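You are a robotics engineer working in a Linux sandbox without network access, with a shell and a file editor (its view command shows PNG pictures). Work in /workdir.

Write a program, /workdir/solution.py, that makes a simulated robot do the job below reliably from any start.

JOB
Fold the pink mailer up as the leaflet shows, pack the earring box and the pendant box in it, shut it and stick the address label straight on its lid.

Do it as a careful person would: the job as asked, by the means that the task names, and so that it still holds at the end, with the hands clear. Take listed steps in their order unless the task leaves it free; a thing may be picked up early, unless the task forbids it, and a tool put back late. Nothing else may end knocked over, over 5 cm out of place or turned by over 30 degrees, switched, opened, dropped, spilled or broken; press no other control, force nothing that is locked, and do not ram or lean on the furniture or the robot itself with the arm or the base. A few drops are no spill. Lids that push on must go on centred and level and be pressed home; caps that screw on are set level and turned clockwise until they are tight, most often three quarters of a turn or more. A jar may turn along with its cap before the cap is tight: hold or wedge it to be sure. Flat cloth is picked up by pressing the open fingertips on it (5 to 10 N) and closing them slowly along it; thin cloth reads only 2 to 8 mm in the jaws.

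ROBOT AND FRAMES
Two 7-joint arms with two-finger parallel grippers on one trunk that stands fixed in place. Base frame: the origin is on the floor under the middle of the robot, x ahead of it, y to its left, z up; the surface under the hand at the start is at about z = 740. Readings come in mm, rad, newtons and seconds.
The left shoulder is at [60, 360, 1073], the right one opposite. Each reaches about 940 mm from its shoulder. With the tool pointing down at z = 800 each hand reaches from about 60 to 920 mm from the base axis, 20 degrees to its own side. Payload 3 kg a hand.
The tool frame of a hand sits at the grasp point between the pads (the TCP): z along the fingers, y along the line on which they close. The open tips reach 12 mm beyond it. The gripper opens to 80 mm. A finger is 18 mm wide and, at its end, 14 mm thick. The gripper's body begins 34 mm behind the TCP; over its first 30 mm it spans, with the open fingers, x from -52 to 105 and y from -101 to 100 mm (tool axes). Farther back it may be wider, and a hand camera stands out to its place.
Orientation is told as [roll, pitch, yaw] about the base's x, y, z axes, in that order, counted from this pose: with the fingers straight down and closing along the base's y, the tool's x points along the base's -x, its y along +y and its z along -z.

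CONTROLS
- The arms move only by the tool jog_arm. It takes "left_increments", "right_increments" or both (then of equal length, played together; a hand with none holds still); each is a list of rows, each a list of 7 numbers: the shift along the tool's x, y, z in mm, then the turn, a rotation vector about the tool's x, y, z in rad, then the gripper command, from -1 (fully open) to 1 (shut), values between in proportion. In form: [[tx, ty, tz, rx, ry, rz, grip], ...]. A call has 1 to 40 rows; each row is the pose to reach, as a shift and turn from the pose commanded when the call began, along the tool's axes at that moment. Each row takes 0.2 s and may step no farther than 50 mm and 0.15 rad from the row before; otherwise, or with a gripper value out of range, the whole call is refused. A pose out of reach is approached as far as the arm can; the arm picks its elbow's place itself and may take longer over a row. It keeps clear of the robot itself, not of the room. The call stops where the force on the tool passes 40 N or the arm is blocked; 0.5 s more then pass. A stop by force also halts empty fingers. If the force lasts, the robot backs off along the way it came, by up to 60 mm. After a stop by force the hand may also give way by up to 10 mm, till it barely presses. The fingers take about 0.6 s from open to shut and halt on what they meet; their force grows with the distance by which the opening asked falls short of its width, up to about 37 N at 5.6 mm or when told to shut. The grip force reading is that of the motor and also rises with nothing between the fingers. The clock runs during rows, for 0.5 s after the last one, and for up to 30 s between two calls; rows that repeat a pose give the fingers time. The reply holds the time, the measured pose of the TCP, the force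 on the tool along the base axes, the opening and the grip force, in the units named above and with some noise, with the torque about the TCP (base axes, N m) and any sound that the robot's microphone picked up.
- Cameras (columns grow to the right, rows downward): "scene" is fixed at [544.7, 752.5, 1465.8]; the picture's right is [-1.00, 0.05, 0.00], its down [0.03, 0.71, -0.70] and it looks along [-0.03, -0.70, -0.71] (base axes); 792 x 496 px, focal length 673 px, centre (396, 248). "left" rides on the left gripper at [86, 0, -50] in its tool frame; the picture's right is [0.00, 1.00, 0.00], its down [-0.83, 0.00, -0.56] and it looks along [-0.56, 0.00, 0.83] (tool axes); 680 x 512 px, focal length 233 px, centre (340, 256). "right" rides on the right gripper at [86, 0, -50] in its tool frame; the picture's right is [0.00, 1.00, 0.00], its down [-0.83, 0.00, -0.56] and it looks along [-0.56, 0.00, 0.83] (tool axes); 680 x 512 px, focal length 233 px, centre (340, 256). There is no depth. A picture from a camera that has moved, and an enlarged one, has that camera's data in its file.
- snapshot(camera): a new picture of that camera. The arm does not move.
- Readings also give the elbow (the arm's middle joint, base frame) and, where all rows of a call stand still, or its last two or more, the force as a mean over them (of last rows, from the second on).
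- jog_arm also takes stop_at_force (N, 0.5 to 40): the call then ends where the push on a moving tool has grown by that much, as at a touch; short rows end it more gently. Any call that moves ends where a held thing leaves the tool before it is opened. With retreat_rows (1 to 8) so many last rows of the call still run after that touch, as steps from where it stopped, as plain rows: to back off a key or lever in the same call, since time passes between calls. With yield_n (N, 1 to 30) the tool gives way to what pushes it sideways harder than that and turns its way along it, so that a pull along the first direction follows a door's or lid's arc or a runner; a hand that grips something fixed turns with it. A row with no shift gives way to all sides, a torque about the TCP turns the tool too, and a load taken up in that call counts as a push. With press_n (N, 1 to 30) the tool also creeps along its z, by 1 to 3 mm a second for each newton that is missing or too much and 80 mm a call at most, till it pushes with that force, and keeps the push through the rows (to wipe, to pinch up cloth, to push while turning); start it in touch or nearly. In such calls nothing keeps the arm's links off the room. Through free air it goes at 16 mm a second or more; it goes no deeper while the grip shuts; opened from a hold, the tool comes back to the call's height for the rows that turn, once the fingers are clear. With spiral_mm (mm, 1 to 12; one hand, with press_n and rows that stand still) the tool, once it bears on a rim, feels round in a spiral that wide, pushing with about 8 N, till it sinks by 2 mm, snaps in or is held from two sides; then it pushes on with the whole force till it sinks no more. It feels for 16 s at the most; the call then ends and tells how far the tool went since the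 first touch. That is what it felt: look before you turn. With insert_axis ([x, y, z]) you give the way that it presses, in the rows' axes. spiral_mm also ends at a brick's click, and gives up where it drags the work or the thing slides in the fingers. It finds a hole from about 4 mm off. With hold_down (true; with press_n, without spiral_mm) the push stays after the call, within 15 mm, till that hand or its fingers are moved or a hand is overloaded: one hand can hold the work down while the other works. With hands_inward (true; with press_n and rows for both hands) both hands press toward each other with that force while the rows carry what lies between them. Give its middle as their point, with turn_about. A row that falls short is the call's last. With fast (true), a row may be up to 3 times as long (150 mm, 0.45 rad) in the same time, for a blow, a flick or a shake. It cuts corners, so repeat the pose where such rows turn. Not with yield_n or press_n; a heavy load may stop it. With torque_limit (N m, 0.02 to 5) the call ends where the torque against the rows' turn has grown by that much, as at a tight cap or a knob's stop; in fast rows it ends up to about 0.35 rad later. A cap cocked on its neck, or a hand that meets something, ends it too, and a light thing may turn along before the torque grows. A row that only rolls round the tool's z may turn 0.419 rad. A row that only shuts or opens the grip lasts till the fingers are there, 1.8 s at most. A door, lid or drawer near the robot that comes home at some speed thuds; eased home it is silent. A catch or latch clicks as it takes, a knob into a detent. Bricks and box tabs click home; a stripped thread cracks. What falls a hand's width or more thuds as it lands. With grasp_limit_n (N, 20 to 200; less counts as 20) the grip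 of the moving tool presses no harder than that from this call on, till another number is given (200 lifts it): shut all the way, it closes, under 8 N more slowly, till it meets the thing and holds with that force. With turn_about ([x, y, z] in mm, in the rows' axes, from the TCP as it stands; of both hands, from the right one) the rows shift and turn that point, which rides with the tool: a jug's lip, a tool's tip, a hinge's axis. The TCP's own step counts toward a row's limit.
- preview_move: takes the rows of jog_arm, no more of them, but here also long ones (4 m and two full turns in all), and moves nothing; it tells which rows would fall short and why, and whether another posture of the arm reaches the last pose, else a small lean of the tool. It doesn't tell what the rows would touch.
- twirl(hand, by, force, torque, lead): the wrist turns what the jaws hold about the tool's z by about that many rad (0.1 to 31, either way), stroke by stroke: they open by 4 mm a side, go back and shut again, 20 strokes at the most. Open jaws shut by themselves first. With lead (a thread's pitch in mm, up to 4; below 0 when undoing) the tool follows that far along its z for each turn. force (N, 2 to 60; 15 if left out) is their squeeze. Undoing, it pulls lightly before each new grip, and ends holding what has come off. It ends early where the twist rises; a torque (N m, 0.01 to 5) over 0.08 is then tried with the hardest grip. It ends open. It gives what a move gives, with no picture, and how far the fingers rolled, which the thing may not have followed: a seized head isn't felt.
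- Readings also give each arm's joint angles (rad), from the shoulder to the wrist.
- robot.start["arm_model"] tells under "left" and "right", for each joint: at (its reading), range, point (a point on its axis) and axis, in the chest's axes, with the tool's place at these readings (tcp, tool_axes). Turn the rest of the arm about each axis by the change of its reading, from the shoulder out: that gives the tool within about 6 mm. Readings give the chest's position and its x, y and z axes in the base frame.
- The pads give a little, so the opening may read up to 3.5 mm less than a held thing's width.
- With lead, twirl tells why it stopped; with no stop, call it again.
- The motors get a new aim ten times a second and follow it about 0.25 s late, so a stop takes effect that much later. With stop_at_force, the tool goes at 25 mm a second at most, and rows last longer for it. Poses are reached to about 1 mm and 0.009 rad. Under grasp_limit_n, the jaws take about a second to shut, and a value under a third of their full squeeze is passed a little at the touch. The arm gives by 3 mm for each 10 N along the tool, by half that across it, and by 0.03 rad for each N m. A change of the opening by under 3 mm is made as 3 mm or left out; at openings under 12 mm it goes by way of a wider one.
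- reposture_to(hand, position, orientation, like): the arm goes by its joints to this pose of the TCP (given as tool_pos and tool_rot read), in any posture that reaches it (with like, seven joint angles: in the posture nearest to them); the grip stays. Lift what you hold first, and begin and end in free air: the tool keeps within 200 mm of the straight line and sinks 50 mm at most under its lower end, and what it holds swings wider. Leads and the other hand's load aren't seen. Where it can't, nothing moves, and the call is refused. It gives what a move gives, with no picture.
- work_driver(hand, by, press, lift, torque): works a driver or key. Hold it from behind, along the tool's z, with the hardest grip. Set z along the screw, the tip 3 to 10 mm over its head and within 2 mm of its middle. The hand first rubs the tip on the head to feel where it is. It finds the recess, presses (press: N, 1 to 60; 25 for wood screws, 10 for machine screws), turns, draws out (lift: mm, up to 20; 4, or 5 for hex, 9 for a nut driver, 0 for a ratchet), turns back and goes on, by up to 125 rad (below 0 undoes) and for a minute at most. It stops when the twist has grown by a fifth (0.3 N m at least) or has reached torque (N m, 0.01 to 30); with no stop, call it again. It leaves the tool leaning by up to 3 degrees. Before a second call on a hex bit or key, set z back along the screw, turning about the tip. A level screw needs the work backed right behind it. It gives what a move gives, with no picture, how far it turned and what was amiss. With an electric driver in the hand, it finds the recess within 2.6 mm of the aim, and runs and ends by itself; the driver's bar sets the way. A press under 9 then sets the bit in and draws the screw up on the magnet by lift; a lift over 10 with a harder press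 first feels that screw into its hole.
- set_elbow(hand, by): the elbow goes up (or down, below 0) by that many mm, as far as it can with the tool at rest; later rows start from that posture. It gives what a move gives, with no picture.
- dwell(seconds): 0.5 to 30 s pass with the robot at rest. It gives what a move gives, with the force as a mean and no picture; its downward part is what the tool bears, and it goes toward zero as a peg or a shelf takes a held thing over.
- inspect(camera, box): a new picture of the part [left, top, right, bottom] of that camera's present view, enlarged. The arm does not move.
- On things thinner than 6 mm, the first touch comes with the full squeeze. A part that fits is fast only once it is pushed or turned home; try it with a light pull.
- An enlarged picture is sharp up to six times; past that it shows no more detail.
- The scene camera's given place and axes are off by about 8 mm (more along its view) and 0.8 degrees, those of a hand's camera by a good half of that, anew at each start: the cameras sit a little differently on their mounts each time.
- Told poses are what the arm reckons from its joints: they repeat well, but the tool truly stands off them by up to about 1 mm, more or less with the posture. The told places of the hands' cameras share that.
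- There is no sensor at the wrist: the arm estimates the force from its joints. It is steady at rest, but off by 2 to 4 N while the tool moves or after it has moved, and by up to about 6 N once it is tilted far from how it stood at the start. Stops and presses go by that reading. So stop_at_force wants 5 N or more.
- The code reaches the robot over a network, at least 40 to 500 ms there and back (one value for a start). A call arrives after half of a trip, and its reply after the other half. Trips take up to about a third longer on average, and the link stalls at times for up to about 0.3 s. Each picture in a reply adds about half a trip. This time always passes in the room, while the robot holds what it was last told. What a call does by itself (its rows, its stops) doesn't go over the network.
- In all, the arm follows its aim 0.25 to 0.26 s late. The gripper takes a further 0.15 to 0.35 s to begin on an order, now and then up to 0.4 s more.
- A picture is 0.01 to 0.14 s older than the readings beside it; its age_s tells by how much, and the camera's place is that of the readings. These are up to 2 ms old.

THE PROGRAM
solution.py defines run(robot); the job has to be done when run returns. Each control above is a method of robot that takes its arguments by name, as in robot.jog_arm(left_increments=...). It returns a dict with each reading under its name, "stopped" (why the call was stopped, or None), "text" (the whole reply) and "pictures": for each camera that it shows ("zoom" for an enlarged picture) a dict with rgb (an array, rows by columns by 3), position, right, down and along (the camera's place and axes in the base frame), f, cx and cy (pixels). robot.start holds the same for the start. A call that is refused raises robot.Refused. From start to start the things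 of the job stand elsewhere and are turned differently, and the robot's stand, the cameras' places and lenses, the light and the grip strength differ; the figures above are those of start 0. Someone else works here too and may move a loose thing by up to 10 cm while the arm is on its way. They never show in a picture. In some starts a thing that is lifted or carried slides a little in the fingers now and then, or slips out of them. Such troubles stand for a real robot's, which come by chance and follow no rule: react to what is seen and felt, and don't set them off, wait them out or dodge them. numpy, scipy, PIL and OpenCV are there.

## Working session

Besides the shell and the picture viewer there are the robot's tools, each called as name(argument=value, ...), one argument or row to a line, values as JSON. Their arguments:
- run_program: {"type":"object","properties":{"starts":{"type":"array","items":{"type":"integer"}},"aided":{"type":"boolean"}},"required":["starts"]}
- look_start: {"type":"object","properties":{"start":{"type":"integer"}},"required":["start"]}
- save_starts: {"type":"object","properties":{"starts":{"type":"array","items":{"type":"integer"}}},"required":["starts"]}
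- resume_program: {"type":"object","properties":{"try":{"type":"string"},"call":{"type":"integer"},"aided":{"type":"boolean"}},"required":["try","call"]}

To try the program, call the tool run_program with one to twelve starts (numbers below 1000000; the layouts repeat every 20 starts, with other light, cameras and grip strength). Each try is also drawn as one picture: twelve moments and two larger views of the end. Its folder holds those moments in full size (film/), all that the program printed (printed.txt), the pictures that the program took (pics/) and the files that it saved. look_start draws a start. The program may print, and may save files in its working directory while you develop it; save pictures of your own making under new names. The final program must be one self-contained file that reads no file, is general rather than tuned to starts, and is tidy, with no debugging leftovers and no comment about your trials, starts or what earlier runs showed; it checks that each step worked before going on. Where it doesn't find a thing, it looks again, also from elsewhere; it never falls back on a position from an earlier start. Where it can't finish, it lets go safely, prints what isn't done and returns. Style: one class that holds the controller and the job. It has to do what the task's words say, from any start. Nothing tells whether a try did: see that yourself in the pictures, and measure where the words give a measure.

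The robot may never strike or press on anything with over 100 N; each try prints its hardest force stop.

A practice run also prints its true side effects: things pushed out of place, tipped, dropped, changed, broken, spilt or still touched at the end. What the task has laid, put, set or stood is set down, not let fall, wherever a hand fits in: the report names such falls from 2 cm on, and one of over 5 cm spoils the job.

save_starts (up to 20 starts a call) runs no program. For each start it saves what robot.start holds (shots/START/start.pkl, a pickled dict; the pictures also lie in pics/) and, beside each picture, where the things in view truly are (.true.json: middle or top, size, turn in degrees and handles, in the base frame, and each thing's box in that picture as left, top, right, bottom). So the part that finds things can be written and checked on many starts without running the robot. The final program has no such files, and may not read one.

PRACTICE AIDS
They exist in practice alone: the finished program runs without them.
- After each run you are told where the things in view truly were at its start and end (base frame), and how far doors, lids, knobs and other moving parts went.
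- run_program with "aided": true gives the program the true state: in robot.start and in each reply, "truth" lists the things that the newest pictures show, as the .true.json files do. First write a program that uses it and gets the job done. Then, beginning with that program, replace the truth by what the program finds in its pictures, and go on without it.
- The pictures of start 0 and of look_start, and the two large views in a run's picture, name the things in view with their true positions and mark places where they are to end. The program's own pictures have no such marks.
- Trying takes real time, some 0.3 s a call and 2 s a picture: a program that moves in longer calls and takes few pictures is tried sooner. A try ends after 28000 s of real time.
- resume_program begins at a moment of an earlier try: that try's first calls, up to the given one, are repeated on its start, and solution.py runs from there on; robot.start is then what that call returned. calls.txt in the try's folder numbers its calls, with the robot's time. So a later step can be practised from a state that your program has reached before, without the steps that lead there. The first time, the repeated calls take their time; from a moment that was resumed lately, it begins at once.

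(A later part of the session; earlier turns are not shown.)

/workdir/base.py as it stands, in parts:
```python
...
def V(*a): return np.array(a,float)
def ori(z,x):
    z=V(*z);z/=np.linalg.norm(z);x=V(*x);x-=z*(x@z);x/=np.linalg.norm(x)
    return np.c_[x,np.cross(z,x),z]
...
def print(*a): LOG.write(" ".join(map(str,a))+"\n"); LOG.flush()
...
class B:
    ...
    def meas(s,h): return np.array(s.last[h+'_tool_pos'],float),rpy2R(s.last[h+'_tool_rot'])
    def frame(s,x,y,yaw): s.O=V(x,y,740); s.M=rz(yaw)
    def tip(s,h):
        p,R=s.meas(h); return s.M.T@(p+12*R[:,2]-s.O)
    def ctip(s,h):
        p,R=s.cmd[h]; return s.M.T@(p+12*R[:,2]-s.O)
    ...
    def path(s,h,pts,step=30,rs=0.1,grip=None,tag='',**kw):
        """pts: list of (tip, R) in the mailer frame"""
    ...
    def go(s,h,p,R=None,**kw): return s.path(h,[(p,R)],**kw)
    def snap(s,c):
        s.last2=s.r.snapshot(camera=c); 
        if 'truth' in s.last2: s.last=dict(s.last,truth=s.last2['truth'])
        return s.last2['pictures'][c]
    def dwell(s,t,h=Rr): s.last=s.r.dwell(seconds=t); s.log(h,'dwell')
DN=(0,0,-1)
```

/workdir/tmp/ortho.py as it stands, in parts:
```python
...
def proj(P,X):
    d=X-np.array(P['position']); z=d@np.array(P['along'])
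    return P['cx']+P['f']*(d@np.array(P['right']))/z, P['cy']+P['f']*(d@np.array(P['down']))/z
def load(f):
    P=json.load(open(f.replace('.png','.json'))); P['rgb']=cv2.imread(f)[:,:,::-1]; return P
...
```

resume_program(
  try="012_start17",
  call=16,
  aided=true,
)

```text
start 17: the program ran to its end; ended at 101 s after 30 calls; force stops 0; side effects: order box is still touched; order box left inner is still touched; picture: runs/013_start17/film.png
truly, at the start (base frame, mm): pink mailer middle [478.0, -8.0, 741.0], turned -93.0 degrees; earring box middle [499.0, 317.0, 760.0], turned -87.0 degrees; pink mailer inside top [482.0, -8.0, 743.0], turned -93.0 degrees; pendant box middle [609.0, 323.0, 760.0], turned -87.0 degrees; address label middle [530.0, -325.0, 815.0], turned -87.0 degrees; order board middle [559.0, 320.0, 745.0], turned -87.0 degrees; label feeder middle [573.0, -323.0, 777.0], turned -87.0 degrees; pink mailer right lid wing middle [642.0, -110.0, 741.0], turned to 0.0 degrees (shut 90.0, open 0.0); pink mailer right back ear middle [557.0, -115.0, 741.0], turned to 0.0 degrees (shut 90.0, open 0.0); pink mailer left inner wall middle [486.0, 173.0, 741.0], turned to 0.0 degrees (shut 90.0, open 0.0); pink mailer right inner wall middle [470.0, -189.0, 741.0], turned to 0.0 degrees (shut 90.0, open 0.0); pink mailer right wall top middle [472.0, -156.0, 741.0], turned to 0.0 degrees (shut 90.0, open 0.0); pink mailer right outer wall middle [473.0, -122.0, 741.0], turned to -0.0 degrees (shut 90.0, open 0.0); pink mailer lid middle [645.0, -15.0, 741.0], turned to -0.0 degrees (shut 90.0, open 0.0); pink mailer left wall top middle [485.0, 140.0, 741.0], turned to 0.0 degrees (shut 90.0, open 0.0); pink mailer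 back wall middle [563.0, -12.0, 741.0], turned to -0.0 degrees (shut 90.0, open 0.0)
truly, at the end (base frame, mm): pink mailer middle [479.0, -8.0, 741.0], turned -92.0 degrees; pink mailer inside top [483.0, -8.0, 743.0], turned -92.0 degrees; pendant box middle [609.0, 323.0, 760.0], turned -87.0 degrees; address label middle [530.0, -325.0, 815.0], turned -87.0 degrees; pink mailer left outer wall middle [483.0, 76.0, 772.0], turned to 88.8 degrees (shut 90.0, open 0.0); pink mailer left wall top middle [483.0, 76.0, 806.0], turned to 2.1 degrees (shut 90.0, open 0.0); pink mailer right outer wall middle [475.0, -122.0, 742.0], turned to 0.8 degrees (shut 90.0, open 0.0); pink mailer left inner wall middle [483.0, 75.0, 839.0], turned to 0.6 degrees (shut 90.0, open 0.0); pink mailer right wall top middle [473.0, -156.0, 742.0], turned to -0.0 degrees (shut 90.0, open 0.0); pink mailer right back ear middle [558.0, -115.0, 742.0], turned to 1.2 degrees (shut 90.0, open 0.0); pink mailer right front ear middle [392.0, -108.0, 742.0], turned to 1.2 degrees (shut 90.0, open 0.0); pink mailer left front ear middle [401.0, 99.0, 742.0], turned to -0.0 degrees (shut 90.0, open 0.0); pink mailer left back ear middle [567.0, 92.0, 742.0], turned to 0.0 degrees (shut 90.0, open 0.0); pink mailer right inner wall middle [472.0, -189.0, 743.0], turned to -0.0 degrees (shut 90.0, open 0.0); pink mailer back wall middle [564.0, -12.0, 741.0], turned to 0.0 degrees (shut 90.0, open 0.0); pink mailer front wall middle [395.0, -5.0, 742.0], turned to 0.0 degrees (shut 90.0, open 0.0)
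truly, parts that move: pink mailer right lid wing turns from 90 (shut) to 0 (open) degrees: 0 at the start, 0 to 1 on the way, 1 at the end; pink mailer right back ear turns from 90 (shut) to 0 (open) degrees: 0 at the start, 0 to 1.2 on the way, 1.2 at the end; pink mailer left inner wall turns from 90 (shut) to 0 (open) degrees: 0 at the start, -8.1 to 15 on the way, 0.6 at the end; pink mailer right inner wall turns from 90 (shut) to 0 (open) degrees: 0 at the start, 0 to 0 on the way, -0 at the end; pink mailer right wall top turns from 90 (shut) to 0 (open) degrees: 0 at the start, 0 to 0 on the way, -0 at the end; pink mailer right outer wall turns from 90 (shut) to 0 (open) degrees: -0 at the start, -0 to 1 on the way, 0.8 at the end; pink mailer lid turns from 90 (shut) to 0 (open) degrees: -0 at the start, -0 to -0 on the way, 0 at the end; pink mailer left wall top turns from 90 (shut) to 0 (open) degrees: 0 at the start, -21 to 34.2 on the way, 2.1 at the end
```

```bash
/workdir/lg
```

```text
/workdir/runs/013_start17/
31.6 l cmd[-178.1 0. 12.8] tip[-177.9 0.1 13.5] F[1.2 1. 2.7] gap80.0 M=478,-8,742,-92,0 liw=-2 lwt=12
32.8 l cmd[-178.1 0. 4.8] tip[-177.6 -0.5 5.4] F[ 1.1 -2.1 0.1] gap80.0 M=478,-8,742,-92,0 liw=-2 lwt=12
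34.2 l cmd[-166.1 0. 4.8] tip[-168. -0.2 5. ] F[-7.4 -1.8 2.8] gap80.0 M=479,-8,742,-92,0 liw=-1 lwt=12
36.9 l cmd[-151.9 0. 45.8] tip[-152. -0.4 46. ] F[-3.9 -2.7 2. ] gap80.0 M=479,-9,741,-92,0 liw=7 low=9 lwt=27
39.5 l cmd[-127.2 0. 79.8] tip[-126.8 0. 79.9] F[-1.3 -1.3 -0.7] gap80.0 M=479,-9,743,-92,1 liw=10 low=22 lwt=34 rbe=1 rfe=1 row=1
42.0 l cmd[-92.3 0. 103.3] tip[-92.6 0.5 104.3] F[-1.7 -1.3 -0.4] gap80.0 M=479,-9,742,-92,0 liw=9 low=45 lwt=32 rbe=1 rfe=1 row=1
44.6 l cmd[-51.5 -0. 113.5] tip[-51.8 0.5 114.3] F[-2.2 -0.7 0.8] gap80.0 M=479,-8,741,-92,0 liw=8 low=69 lwt=30 rbe=1 rfe=1 row=1
47.7 l cmd[-130.1 0. 72.8] tip[-129.8 0.1 73.5] F[1.6 0.8 2.4] gap80.0 M=479,-8,741,-92,0 liw=2 low=36 lwt=16 rbe=1 rfe=1 row=1
51.3 dwell l cmd[-130.1 0. 72.8] tip[-129.7 -0. 73.5] F[1.3 0.8 2.4] gap80.0 M=479,-8,741,-92,0 liw=2 low=36 lwt=16 rbe=1 rfe=1 row=1
52.7 l cmd[-180. 0. 150.] tip[-179.9 -0.1 150.7] F[0.8 0.5 1.3] gap80.0 M=479,-8,741,-92,0 liw=1 low=31 lwt=15 rbe=1 rfe=1 rlw=1 row=1
56.4 l cmd[-200. -0. 150.] tip[-200.4 0.2 150.2] F[ 1.2 -1.6 2.7] gap0.0 M=479,-8,741,-92,0 liw=1 low=31 lwt=15 rbe=1 rfe=1 rlw=1 row=1
57.8 l cmd[-200. -0. 35.] tip[-198.9 -0.1 35.1] F[ 0.8 -1.7 2.5] gap0.0 M=479,-8,741,-92,0 liw=1 low=31 lwt=15 rbe=1 rfe=1 row=1
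61.4 l cmd[-110. -0. 35.] tip[-109.9 0.2 37.1] F[-2. -2.9 5.3] gap0.0 M=479,-8,741,-92,0 liw=2 low=76 lwt=27 rbe=1 rfe=1 row=1
63.3 l cmd[-145. -0. 35.] tip[-144.2 -0.2 35.9] F[ 0. -0.6 0.2] gap0.0 M=479,-8,742,-92,0 liw=2 low=57 lwt=25 rbe=1 rfe=1 row=1
65.8 dwell l cmd[-145. -0. 35.] tip[-144.2 -0.3 35.9] F[ 0. -0.6 0.3] gap0.0 M=479,-8,742,-92,0 liw=2 low=57 lwt=25 rbe=1 rfe=1 row=1
68.2 l cmd[-92. 0. 35.] tip[-91.2 0.1 37.6] F[-2.1 -2.6 3.8] gap0.0 M=479,-8,741,-92,0 liw=-3 low=94 lwt=14 rbe=1 rfe=1 row=1
70.1 l cmd[-127. 0. 35.] tip[-126.3 -0.6 35.5] F[ 2.3 -1.1 2.5] gap0.0 M=479,-8,742,-92,0 liw=1 low=69 lwt=19 rbe=1 rfe=1 row=1
72.6 dwell l cmd[-127. 0. 35.] tip[-126.1 -0.6 35.5] F[ 2.2 -1.1 2.6] gap0.0 M=479,-8,741,-92,0 liw=1 low=68 lwt=20 rbe=1 rfe=1 row=1
74.8 l cmd[-80. -0. 35.] tip[-80.4 0. 35.8] F[-3.1 -1.3 2.4] gap0.0 M=479,-8,741,-92,0 liw=-6 low=111 lwt=-8 rbe=1 rfe=1 row=1
76.7 l cmd[-115. 0. 35.] tip[-114.6 -0.2 35.8] F[ 1.1 0.5 -0.9] gap0.0 M=479,-8,741,-92,0 liw=1 low=80 lwt=8 rbe=1 rfe=1 row=1
79.3 dwell l cmd[-115. 0. 35.] tip[-114.5 -0.2 35.8] F[ 1. 0.5 -0.9] gap0.0 M=479,-8,742,-92,0 liw=1 low=80 lwt=8 rbe=1 rfe=1 row=1
81.4 l cmd[-70. -0. 35.] tip[-70.1 -0.1 36.3] F[-1.8 -1.4 2.9] gap0.0 M=479,-8,741,-92,0 liw=-8 low=124 lwt=-21 rbe=1 rfe=1 row=1
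83.3 l cmd[-105. 0. 35.] tip[-104.5 -0.3 36.2] F[ 1.9 -1.2 1.1] gap0.0 M=479,-8,741,-92,0 low=89 lwt=2 rbe=1 rfe=1 row=1
85.9 dwell l cmd[-105. 0. 35.] tip[-104.4 -0.3 36.3] F[ 1.8 -1.2 1.1] gap0.0 M=479,-8,741,-92,0 low=89 lwt=2 rbe=1 rfe=1 row=1
101.5 dwell l cmd[-105. 0. 35.] tip[-104.4 -0.2 36.2] F[ 1.8 -1.2 0.9] gap0.0 M=479,-8,741,-92,0 liw=1 low=89 lwt=2 rbe=1 rfe=1 row=1
```

```bash
cd /workdir
cat > /tmp/x.py <<'E'
def run(robot):
    b=B(robot); b.frame(478,0,-90)
    b.go(Rr,(130,0,130),ori(DN,(0,-1,0)),grip=-1)
    b.go(L,(-150,0,200),ori((.5,0,-.86),(-1,0,0)),grip=-1)
    b.go(L,(-150,0,270),ori((.83,0,-.56),(-1,0,0)))
    P=[]
    P.append(robot.inspect(camera=L,box=[170,110,510,366])['pictures']['zoom']); P[-1]['tool']=b.meas(Rr)
    b.go(Rr,(130,0,130),ori(DN,(1,0,0)))
    P.append(robot.inspect(camera=L,box=[170,110,510,366])['pictures']['zoom']); P[-1]['tool']=b.meas(Rr)
    b.go(Rr,(130,0,130),grip=1); b.dwell(1)
    P.append(robot.inspect(camera=L,box=[255,170,425,298])['pictures']['zoom']); P[-1]['tool']=b.meas(Rr)
    b.go(Rr,(130,0,130),ori(DN,(0,-1,0)))
    P.append(robot.inspect(camera=L,box=[255,170,425,298])['pictures']['zoom']); P[-1]['tool']=b.meas(Rr)
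    pickle.dump(P,open('P.pkl','wb'))
    # how near may the hands come
    b.go(L,(-150,0,130),ori(DN,(-1,0,0)),grip=1)
    b.go(Rr,(60,0,130),ori(DN,(1,0,0)))
    for u in (-100,-80,-60,-40,-20):
        o=b.go(L,(u,0,130),step=5); print([l for l in o['text'].split('\n') if ':' not in l[:25] or 'row' in l])
        if o['stopped'] or abs(b.tip(L)[0]-u)>3: break
    b.snap('scene')
E
cat base.py /tmp/x.py > solution.py
```

```text
(no output)
```

run_program(
  starts=[17],
)

```text
start 17: the program ran to its end; ended at 34 s after 19 calls; force stops 0; side effects: none; picture: runs/014_start17/film.png
truly, at the start (base frame, mm): pink mailer middle [478.0, -8.0, 741.0], turned -93.0 degrees; earring box middle [499.0, 317.0, 760.0], turned -87.0 degrees; pink mailer inside top [482.0, -8.0, 743.0], turned -93.0 degrees; pendant box middle [609.0, 323.0, 760.0], turned -87.0 degrees; address label middle [530.0, -325.0, 815.0], turned -87.0 degrees; order board middle [559.0, 320.0, 745.0], turned -87.0 degrees; label feeder middle [573.0, -323.0, 777.0], turned -87.0 degrees; pink mailer right lid wing middle [642.0, -110.0, 741.0], turned to 0.0 degrees (shut 90.0, open 0.0); pink mailer right back ear middle [557.0, -115.0, 741.0], turned to 0.0 degrees (shut 90.0, open 0.0); pink mailer left inner wall middle [486.0, 173.0, 741.0], turned to 0.0 degrees (shut 90.0, open 0.0); pink mailer right inner wall middle [470.0, -189.0, 741.0], turned to 0.0 degrees (shut 90.0, open 0.0); pink mailer right wall top middle [472.0, -156.0, 741.0], turned to 0.0 degrees (shut 90.0, open 0.0); pink mailer right outer wall middle [473.0, -122.0, 741.0], turned to -0.0 degrees (shut 90.0, open 0.0); pink mailer lid middle [645.0, -15.0, 741.0], turned to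 -0.0 degrees (shut 90.0, open 0.0); pink mailer left wall top middle [485.0, 140.0, 741.0], turned to 0.0 degrees (shut 90.0, open 0.0); pink mailer back wall middle [563.0, -12.0, 741.0], turned to -0.0 degrees (shut 90.0, open 0.0)
truly, at the end (base frame, mm): pink mailer middle [478.0, -8.0, 741.0], turned -93.0 degrees; earring box middle [499.0, 317.0, 760.0], turned -87.0 degrees; pink mailer inside top [482.0, -8.0, 743.0], turned -93.0 degrees; pendant box middle [609.0, 323.0, 760.0], turned -87.0 degrees; address label middle [530.0, -325.0, 815.0], turned -87.0 degrees; pink mailer right outer wall middle [473.0, -122.0, 741.0], turned to -0.0 degrees (shut 90.0, open 0.0); pink mailer left outer wall middle [483.0, 106.0, 741.0], turned to -0.0 degrees (shut 90.0, open 0.0); pink mailer right wall top middle [472.0, -156.0, 741.0], turned to 0.0 degrees (shut 90.0, open 0.0); pink mailer right back ear middle [557.0, -115.0, 741.0], turned to 0.0 degrees (shut 90.0, open 0.0); pink mailer front wall middle [394.0, -4.0, 741.0], turned to 0.0 degrees (shut 90.0, open 0.0); pink mailer left front ear middle [400.0, 99.0, 741.0], turned to -0.0 degrees (shut 90.0, open 0.0); pink mailer back wall middle [563.0, -12.0, 741.0], turned to -0.0 degrees (shut 90.0, open 0.0); pink mailer left wall top middle [485.0, 140.0, 741.0], turned to 0.0 degrees (shut 90.0, open 0.0); pink mailer right front ear middle [391.0, -108.0, 741.0], turned to -0.0 degrees (shut 90.0, open 0.0); pink mailer left back ear middle [566.0, 92.0, 741.0], turned to 0.0 degrees (shut 90.0, open 0.0); pink mailer right inner wall middle [470.0, -189.0, 741.0], turned to 0.0 degrees (shut 90.0, open 0.0)
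truly, parts that move: pink mailer right lid wing turns from 90 (shut) to 0 (open) degrees: 0 at the start, 0 to 0 on the way, 0 at the end; pink mailer right back ear turns from 90 (shut) to 0 (open) degrees: 0 at the start, 0 to 0 on the way, 0 at the end; pink mailer left inner wall turns from 90 (shut) to 0 (open) degrees: 0 at the start, 0 to 0 on the way, 0 at the end; pink mailer right inner wall turns from 90 (shut) to 0 (open) degrees: 0 at the start, 0 to 0 on the way, 0 at the end; pink mailer right wall top turns from 90 (shut) to 0 (open) degrees: 0 at the start, 0 to 0 on the way, 0 at the end; pink mailer right outer wall turns from 90 (shut) to 0 (open) degrees: -0 at the start, -0 to -0 on the way, -0 at the end; pink mailer lid turns from 90 (shut) to 0 (open) degrees: -0 at the start, -0 to -0 on the way, -0 at the end; pink mailer left wall top turns from 90 (shut) to 0 (open) degrees: 0 at the start, 0 to 0 on the way, 0 at the end
```

```bash
cd /workdir; ./lg 400 | tail -12; cat > tmp/hand.py <<'E'
import sys; sys.path.insert(0,'tmp')
from ortho import *
import glob
d=sorted(glob.glob('runs/*/'))[-1]
Ps=pickle.load(open(d+'P.pkl','rb')); ims=[]
for P,ax in zip(Ps[:2],(0,1)):
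    p,R=P['tool']; s=2.5
    a,z=np.meshgrid(np.arange(-130*s,130*s)/s,np.arange(-230*s,30*s)/s)
    X=p+a[...,None]*R[:,ax]+z[...,None]*R[:,2]
    x,y=proj(P,X); im=np.ascontiguousarray(cv2.remap(P['rgb'],(x-.5).astype('f'),(y-.5).astype('f'),cv2.INTER_LINEAR)[:,:,::-1])
    for k in range(-120,130,20): cv2.line(im,(int((k+130)*s),0),(int((k+130)*s),650),(0,200,0) if k else (0,0,255)); cv2.putText(im,str(k),(int((k+130)*s)+1,640),0,.4,(0,255,255))
    for k in range(-220,30,20): cv2.line(im,(0,int((k+230)*s)),(650,int((k+230)*s)),(0,200,0) if k else (0,0,255)); cv2.putText(im,str(k),(0,int((k+230)*s)-2),0,.4,(0,255,255))
    ims.append(im); print(R.T@(P['position']-p))
cv2.imwrite('tmp/m.png',np.hstack(ims))
E
python3 tmp/hand.py
```

```text
21.4 l cmd[-150. -0. 130.] tip[-150.2 0.5 129.9] F[-0. -2. 3.5] gap0.0 
25.2 r cmd[ 60. -0. 130.] tip[ 60.8 -0. 129.9] F[ 0.2 -0.3 0.4] gap0.0 
27.8 l cmd[-100. 0. 130.] tip[-99.6 0.2 129.8] F[-1.2 -2.4 -0.3] gap0.0 
["left joints allow a turn about the tool's z of: [2.793, -3.142]"]
29.2 l cmd[-80. 0. 130.] tip[-79.2 -0.1 129.1] F[-0.5 -1.9 0.2] gap0.0 
["left joints allow a turn about the tool's z of: [2.793, -3.142]"]
31.0 l cmd[-60. 0. 130.] tip[-59.1 0.2 129.3] F[-1.7 -2.1 0.9] gap0.0 
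["left joints allow a turn about the tool's z of: [3.316, -0.524]"]
32.9 l cmd[-40. 0. 130.] tip[-41.8 0.7 129.1] F[-5.9 -3.5 -0.8] gap0.0 
["left joints allow a turn about the tool's z of: [3.316, 0.0]"]
33.6 l cmd[-40.8 0.6 129.4] tip[-40.8 0.6 129.4] F[-6.8 -2.2 -0.7] gap0.0 left hand out of reach, approached as far as the arm can: row 1 (row 1: the arm would meet the other arm; short by 4.0 mm and 0.0 rad)
['left hand out of reach, approached as far as the arm can: row 1 (row 1: the arm would meet the other arm; short by 4.0 mm and 0.0 rad)', "left joints allow a turn about the tool's z of: [3.316, 0.0]"]
[ 3.38998307e-01  3.80501439e+02 -9.22000000e+01]
[-3.80007975e+02  1.11205073e-01 -9.21803466e+01]
```

View /workdir/tmp/m.png

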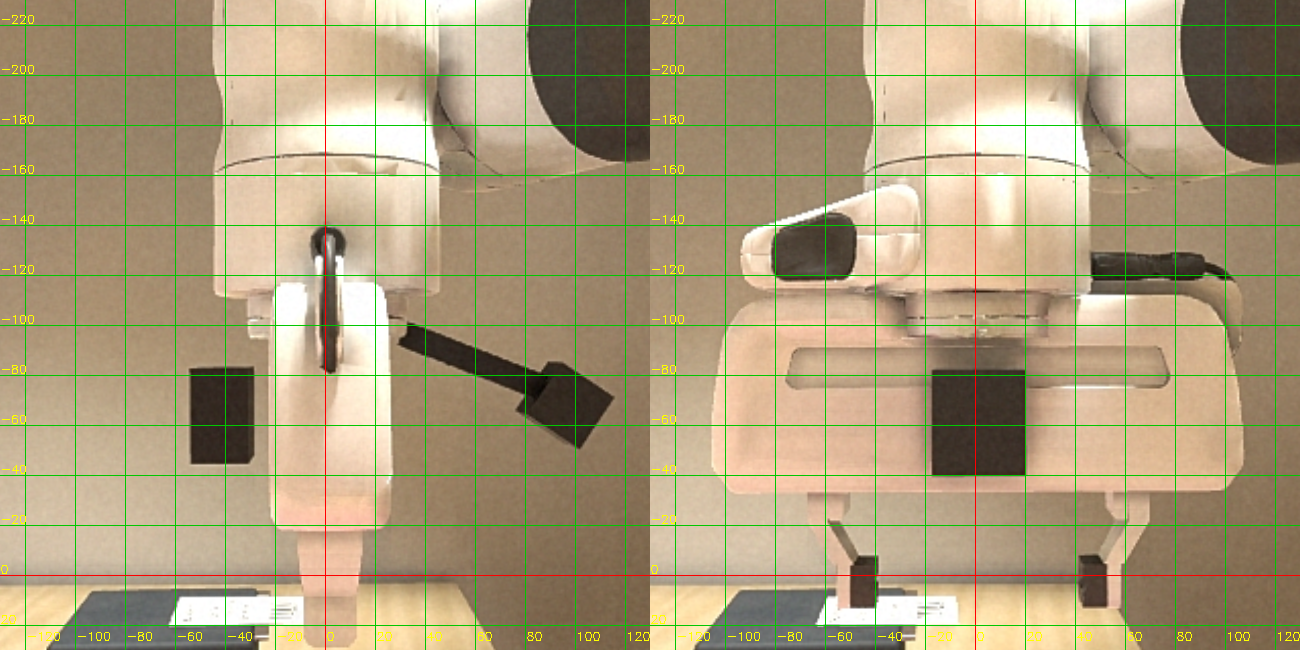

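```bash
cd /workdir
cat >> base.py <<'E'
UP=V(0,0,1)
class Pad:
    """outer pad of an open hand; n = outward direction, cam = camera side"""
    def __init__(s,n,cam,lean=3.5):
        s.n=V(*n,0); s.R=ori(-UP-np.tan(np.radians(lean))*s.n,(*cam,0))
        s.out=s.R[:,1]*np.sign(s.R[:,1]@s.n)*40
    def __call__(s,p): return V(*p)-s.out
def hold(b,h,p,R,grip=1,z=-4):
    b.go(h,(*p,90),R,grip=grip); b.go(h,(*p,7)); b.go(h,(*p,z),step=1.5)
def curl(b,h,pad,hinge,r,amax,pre=2.6):
    H=V(*hinge,0); at=lambda d,z: pad(H+pad.n*d+UP*z)
    b.go(h,at(r+7,90),pad.R,grip=-1); b.go(h,at(r+7,5)); b.go(h,at(r+7,-.2),step=2)
    d=r-pre
    for k in range(4):
        b.go(h,at(d,0),step=2)
        e=(b.tip(h)-b.ctip(h))@pad.n
        if e>pre-.5: break
        d-=pre+.2-e
    b.path(h,[(at(d*np.cos(a),d*np.sin(a)),None) for a in np.radians(np.arange(2.5,amax+1,2.5))],tag='curl')
    return at
E
cat > /tmp/x.py <<'E'
def run(robot):
    b=B(robot); b.frame(478,-8,-92.5)
    hold(b,L,(0,-20),ori(DN,(0,-1,0)),grip=-1)
    pad=Pad((0,1),(1,0))
    at=curl(b,Rr,pad,(0,221),55.5,47)
    b.snap(Rr); b.snap(L)
    b.go(Rr,at(62,36),step=6)
    b.go(Rr,at(62,3),step=8)
    b.path(Rr,[(at(53*np.cos(a),max(3,53*np.sin(a)-20)),None) for a in np.radians(np.arange(15,81,5))])
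    b.go(Rr,at(-20,30),step=5)
    b.go(Rr,at(25,30),step=5); b.dwell(1)
    b.snap(Rr)
E
cat base.py /tmp/x.py > solution.py
```

```text
(no output)
```

run_program(
  starts=[17],
  aided=true,
)

```text
start 17: the program ran to its end; ended at 32 s after 18 calls; force stops 1, the hardest at 40 N; side effects: order box is still touched; picture: runs/015_start17/film.png
truly, at the start (base frame, mm): pink mailer middle [478.0, -8.0, 741.0], turned -93.0 degrees; earring box middle [499.0, 317.0, 760.0], turned -87.0 degrees; pink mailer inside top [482.0, -8.0, 743.0], turned -93.0 degrees; pendant box middle [609.0, 323.0, 760.0], turned -87.0 degrees; address label middle [530.0, -325.0, 815.0], turned -87.0 degrees; order board middle [559.0, 320.0, 745.0], turned -87.0 degrees; label feeder middle [573.0, -323.0, 777.0], turned -87.0 degrees; pink mailer right lid wing middle [642.0, -110.0, 741.0], turned to 0.0 degrees (shut 90.0, open 0.0); pink mailer right back ear middle [557.0, -115.0, 741.0], turned to 0.0 degrees (shut 90.0, open 0.0); pink mailer left inner wall middle [486.0, 173.0, 741.0], turned to 0.0 degrees (shut 90.0, open 0.0); pink mailer right inner wall middle [470.0, -189.0, 741.0], turned to 0.0 degrees (shut 90.0, open 0.0); pink mailer right wall top middle [472.0, -156.0, 741.0], turned to 0.0 degrees (shut 90.0, open 0.0); pink mailer right outer wall middle [473.0, -122.0, 741.0], turned to -0.0 degrees (shut 90.0, open 0.0); pink mailer lid middle [645.0, -15.0, 741.0], turned to -0.0 degrees (shut 90.0, open 0.0); pink mailer left wall top middle [485.0, 140.0, 741.0], turned to 0.0 degrees (shut 90.0, open 0.0); pink mailer back wall middle [563.0, -12.0, 741.0], turned to -0.0 degrees (shut 90.0, open 0.0)
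truly, at the end (base frame, mm): pink mailer middle [475.0, -9.0, 741.0], turned -92.0 degrees; earring box middle [499.0, 317.0, 760.0], turned -87.0 degrees; pink mailer inside top [479.0, -9.0, 743.0], turned -92.0 degrees; pendant box middle [609.0, 323.0, 760.0], turned -87.0 degrees; address label middle [530.0, -325.0, 815.0], turned -87.0 degrees; pink mailer tuck flap middle [722.0, -19.0, 742.0], turned to 0.0 degrees (shut 90.0, open 0.0); pink mailer lid middle [643.0, -16.0, 742.0], turned to -0.0 degrees (shut 90.0, open 0.0); pink mailer front wall middle [391.0, -6.0, 742.0], turned to 0.0 degrees (shut 90.0, open 0.0); pink mailer back wall middle [560.0, -13.0, 742.0], turned to 0.0 degrees (shut 90.0, open 0.0); pink mailer left lid wing middle [647.0, 78.0, 742.0], turned to 0.0 degrees (shut 90.0, open 0.0); pink mailer right lid wing middle [639.0, -110.0, 742.0], turned to 0.0 degrees (shut 90.0, open 0.0); pink mailer left outer wall middle [480.0, 105.0, 742.0], turned to 0.0 degrees (shut 90.0, open 0.0); pink mailer right outer wall middle [471.0, -123.0, 742.0], turned to 0.0 degrees (shut 90.0, open 0.0); pink mailer left front ear middle [397.0, 98.0, 742.0], turned to 0.0 degrees (shut 90.0, open 0.0); pink mailer right front ear middle [388.0, -109.0, 742.0], turned to 0.0 degrees (shut 90.0, open 0.0); pink mailer left back ear middle [563.0, 91.0, 742.0], turned to 0.0 degrees (shut 90.0, open 0.0)
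truly, parts that move: pink mailer right lid wing turns from 90 (shut) to 0 (open) degrees: 0 at the start, 0 to 0 on the way, 0 at the end; pink mailer right back ear turns from 90 (shut) to 0 (open) degrees: 0 at the start, 0 to 0 on the way, 0 at the end; pink mailer left inner wall turns from 90 (shut) to 0 (open) degrees: 0 at the start, 0 to 0 on the way, 0 at the end; pink mailer right inner wall turns from 90 (shut) to 0 (open) degrees: 0 at the start, 0 to 0 on the way, -0 at the end; pink mailer right wall top turns from 90 (shut) to 0 (open) degrees: 0 at the start, 0 to 0 on the way, -0 at the end; pink mailer right outer wall turns from 90 (shut) to 0 (open) degrees: -0 at the start, -0 to -0 on the way, 0 at the end; pink mailer lid turns from 90 (shut) to 0 (open) degrees: -0 at the start, -0 to 0.1 on the way, -0 at the end; pink mailer left wall top turns from 90 (shut) to 0 (open) degrees: 0 at the start, 0 to 0 on the way, -0 at the end
```

```bash
/workdir/lg
```

```text
/workdir/runs/015_start17/
3.4 l cmd[ -0. -20. 90.] tip[ 0.5 -19.6 89. ] F[ 0.1 -3.1 1.4] gap80.0 M=478,-8,741,-93,0
4.6 l cmd[ 0. -20. 7.] tip[ -0.1 -19.6 7.4] F[ 0.5 -1.4 -0.6] gap80.0 M=478,-8,741,-93,0
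6.7 l cmd[ 0. -20. -4.] tip[ 0.7 -19.7 3. ] F[-6.3 -8.8 20. ] gap79.9 M=478,-8,741,-93,0
10.5 r cmd[ -0. 243.6 92.4] tip[ 0.3 243.6 92.2] F[ 0.1 -0.1 -0.6] gap80.0 M=478,-8,741,-93,0
11.8 r cmd[ -0. 243.6 7.4] tip[ 0.2 243.3 8.2] F[-0.5 0.8 0. ] gap80.0 M=478,-8,741,-93,0
13.0 r cmd[ -0. 243.6 2.2] tip[ 0.5 243.4 3.4] F[-1. 0.3 1. ] gap80.0 M=478,-8,741,-93,0
14.6 r cmd[ 0. 234. 2.4] tip[ 0.3 234.8 3.3] F[0.5 1.7 2.5] gap80.0 M=478,-8,741,-92,0
15.6 r cmd[ 0. 232. 2.4] tip[ 0.4 234.4 3.2] F[-0.5 7.5 1.2] gap80.0 M=478,-8,741,-93,0
17.5 curl r cmd[ 0.4 233.2 15.1] tip[ 0.4 233.2 15.1] F[-0.5 -0.2 -0.2] gap80.0 stopped in row 7 (left hand): the force on the tool passed its limit at 40 N (the readings are from after the stop); the commanded pose is n
19.3 r cmd[ 0. 243.1 38.4] tip[ 0.8 243. 38.9] F[ 0.5 -0.2 -1.9] gap80.0 M=475,-9,742,-92,0
20.8 r cmd[ 0. 243.1 5.4] tip[ 0.9 243.7 6.1] F[ 0.5 -0.1 0.4] gap80.0 M=475,-9,741,-92,0
24.5 r cmd[ 0. 190.3 34.6] tip[ 1. 190.8 34.6] F[-0.4 0.1 0.5] gap80.0 M=475,-9,741,-92,0
27.3 r cmd[ -0. 161.1 32.4] tip[ 0.3 161.5 33. ] F[ 0.4 1.6 -0.5] gap80.0 M=475,-9,742,-92,0
29.9 r cmd[ -0. 206.1 32.4] tip[ 0.1 206.7 32.8] F[ 0.5 -0.1 -0.1] gap80.0 M=475,-9,741,-92,0
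31.4 dwell r cmd[ -0. 206.1 32.4] tip[ 0. 206.6 32.9] F[ 0.4 -0.1 -0.1] gap80.0 M=475,-9,741,-92,0
```

```bash
cd /workdir; echo ------; cat base.py; echo ------; ls runs
```

```text
------
import numpy as np, cv2, pickle
from scipy.spatial.transform import Rotation as Rot
np.set_printoptions(suppress=True,precision=1,linewidth=200)
R0=np.diag([-1.,1,-1])
def rpy2R(r): return Rot.from_euler('xyz',r).as_matrix()@R0
def R2rpy(R): return Rot.from_matrix(R@R0.T).as_euler('xyz')
def rz(a): return Rot.from_euler('z',a,degrees=True).as_matrix()
def ry(a): return Rot.from_euler('y',a,degrees=True).as_matrix()
def rx(a): return Rot.from_euler('x',a,degrees=True).as_matrix()
def V(*a): return np.array(a,float)
def ori(z,x):
    z=V(*z);z/=np.linalg.norm(z);x=V(*x);x-=z*(x@z);x/=np.linalg.norm(x)
    return np.c_[x,np.cross(z,x),z]
LOG=open("log.txt","w")
def print(*a): LOG.write(" ".join(map(str,a))+"\n"); LOG.flush()
L,Rr='left','right'
class B:
    def __init__(s,robot):
        s.r=robot; s.last=robot.start
        s.cmd={h:s.meas(h) for h in(L,Rr)}
        s.grip={h:(1 if s.last[h+'_finger_gap']<10 else 1-s.last[h+'_finger_gap']/40) for h in(L,Rr)}
        for h in s.grip: s.grip[h]=max(-1,s.grip[h])
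        s.O=V(0,0,0); s.M=np.eye(3); s.ang={}; s.th={}
    def meas(s,h): return np.array(s.last[h+'_tool_pos'],float),rpy2R(s.last[h+'_tool_rot'])
    def frame(s,x,y,yaw): s.O=V(x,y,740); s.M=rz(yaw)
    def tip(s,h):
        p,R=s.meas(h); return s.M.T@(p+12*R[:,2]-s.O)
    def ctip(s,h):
        p,R=s.cmd[h]; return s.M.T@(p+12*R[:,2]-s.O)
    def cR(s,h): return s.M.T@s.cmd[h][1]
    def state(s):
        t=s.last.get('truth') or []
        if isinstance(t,dict): t=t['things']
        out=[]
        for x in t:
            s.th[x['name']]=x
            if 'now' in x:
                n=''.join(w[0] for w in x['name'].split()[2:]); s.ang[n]=x['now']
                if abs(x['now'])>0.5: out.append(f"{n}={x['now']:.0f}")
            elif x['name']=='pink mailer': out.append(f"M={x['centre']},{x['yaw']},{x['tilt']}")
        return ' '.join(sorted(out))
    def log(s,h,tag=''):
        o=s.last
        print(f"{o['time_s']:.1f} {tag} {h[0]} cmd{s.ctip(h)} tip{s.tip(h)} F{s.M.T@np.array(o[h+'_force'])} gap{o[h+'_finger_gap']} {o['stopped'] or ''} {s.state()}",*[l for l in o['text'].split('\n') if 'sound' in l or 'heard' in l or 'short' in l])
    def path(s,h,pts,step=30,rs=0.1,grip=None,tag='',**kw):
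        """pts: list of (tip, R) in the mailer frame"""
        if grip is not None: s.grip[h]=grip
        p0,Q0=s.cmd[h]; W=[]
        for p,R in pts:
            R=Q0 if R is None else s.M@R
            p=s.O+s.M@V(*p)-12*R[:,2]
            w=Rot.from_matrix(Q0.T@R).as_rotvec()
            n=int(max(1,np.ceil(np.linalg.norm(p-p0)/step-1e-6),np.ceil(np.linalg.norm(w)/rs)))
            W+=[(p0+(p-p0)*k/n,Q0@Rot.from_rotvec(w*k/n).as_matrix()) for k in range(1,n+1)]
            p0,Q0=p,R
        for i in range(0,len(W),40):
            p0,Q0=s.cmd[h]
            rows=[[*map(float,Q0.T@(p-p0)),*map(float,Rot.from_matrix(Q0.T@R).as_rotvec()),float(s.grip[h])] for p,R in W[i:i+40]]
            o=s.last=s.r.jog_arm(**{h+'_increments':rows},**kw)
            s.cmd[h]=W[i:i+40][-1]
            if o['stopped'] or 'press_n' in kw or 'short' in o['text']:
                s.cmd[h]=s.meas(h)
                if o['stopped']: break
        s.log(h,tag); return o
    def go(s,h,p,R=None,**kw): return s.path(h,[(p,R)],**kw)
    def snap(s,c):
        s.last2=s.r.snapshot(camera=c); 
        if 'truth' in s.last2: s.last=dict(s.last,truth=s.last2['truth'])
        return s.last2['pictures'][c]
    def dwell(s,t,h=Rr): s.last=s.r.dwell(seconds=t); s.log(h,'dwell')
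DN=(0,0,-1)
UP=V(0,0,1)
class Pad:
    """outer pad of an open hand; n = outward direction, cam = camera side"""
    def __init__(s,n,cam,lean=3.5):
        s.n=V(*n,0); s.R=ori(-UP-np.tan(np.radians(lean))*s.n,(*cam,0))
        s.out=s.R[:,1]*np.sign(s.R[:,1]@s.n)*40
    def __call__(s,p): return V(*p)-s.out
def hold(b,h,p,R,grip=1,z=-4):
    b.go(h,(*p,90),R,grip=grip); b.go(h,(*p,7)); b.go(h,(*p,z),step=1.5)
def curl(b,h,pad,hinge,r,amax,pre=2.6):
    H=V(*hinge,0); at=lambda d,z: pad(H+pad.n*d+UP*z)
    b.go(h,at(r+7,90),pad.R,grip=-1); b.go(h,at(r+7,5)); b.go(h,at(r+7,-.2),step=2)
    d=r-pre
    for k in range(4):
        b.go(h,at(d,0),step=2)
        e=(b.tip(h)-b.ctip(h))@pad.n
        if e>pre-.5: break
        d-=pre+.2-e
    b.path(h,[(at(d*np.cos(a),d*np.sin(a)),None) for a in np.radians(np.arange(2.5,amax+1,2.5))],tag='curl')
    return at
------
002_start17
003_start17
004_start17
005_start17
006_start17
007_start17
008_start17
009_start17
010_start17
011_start17
012_start17
013_start17
014_start17
015_start17
```

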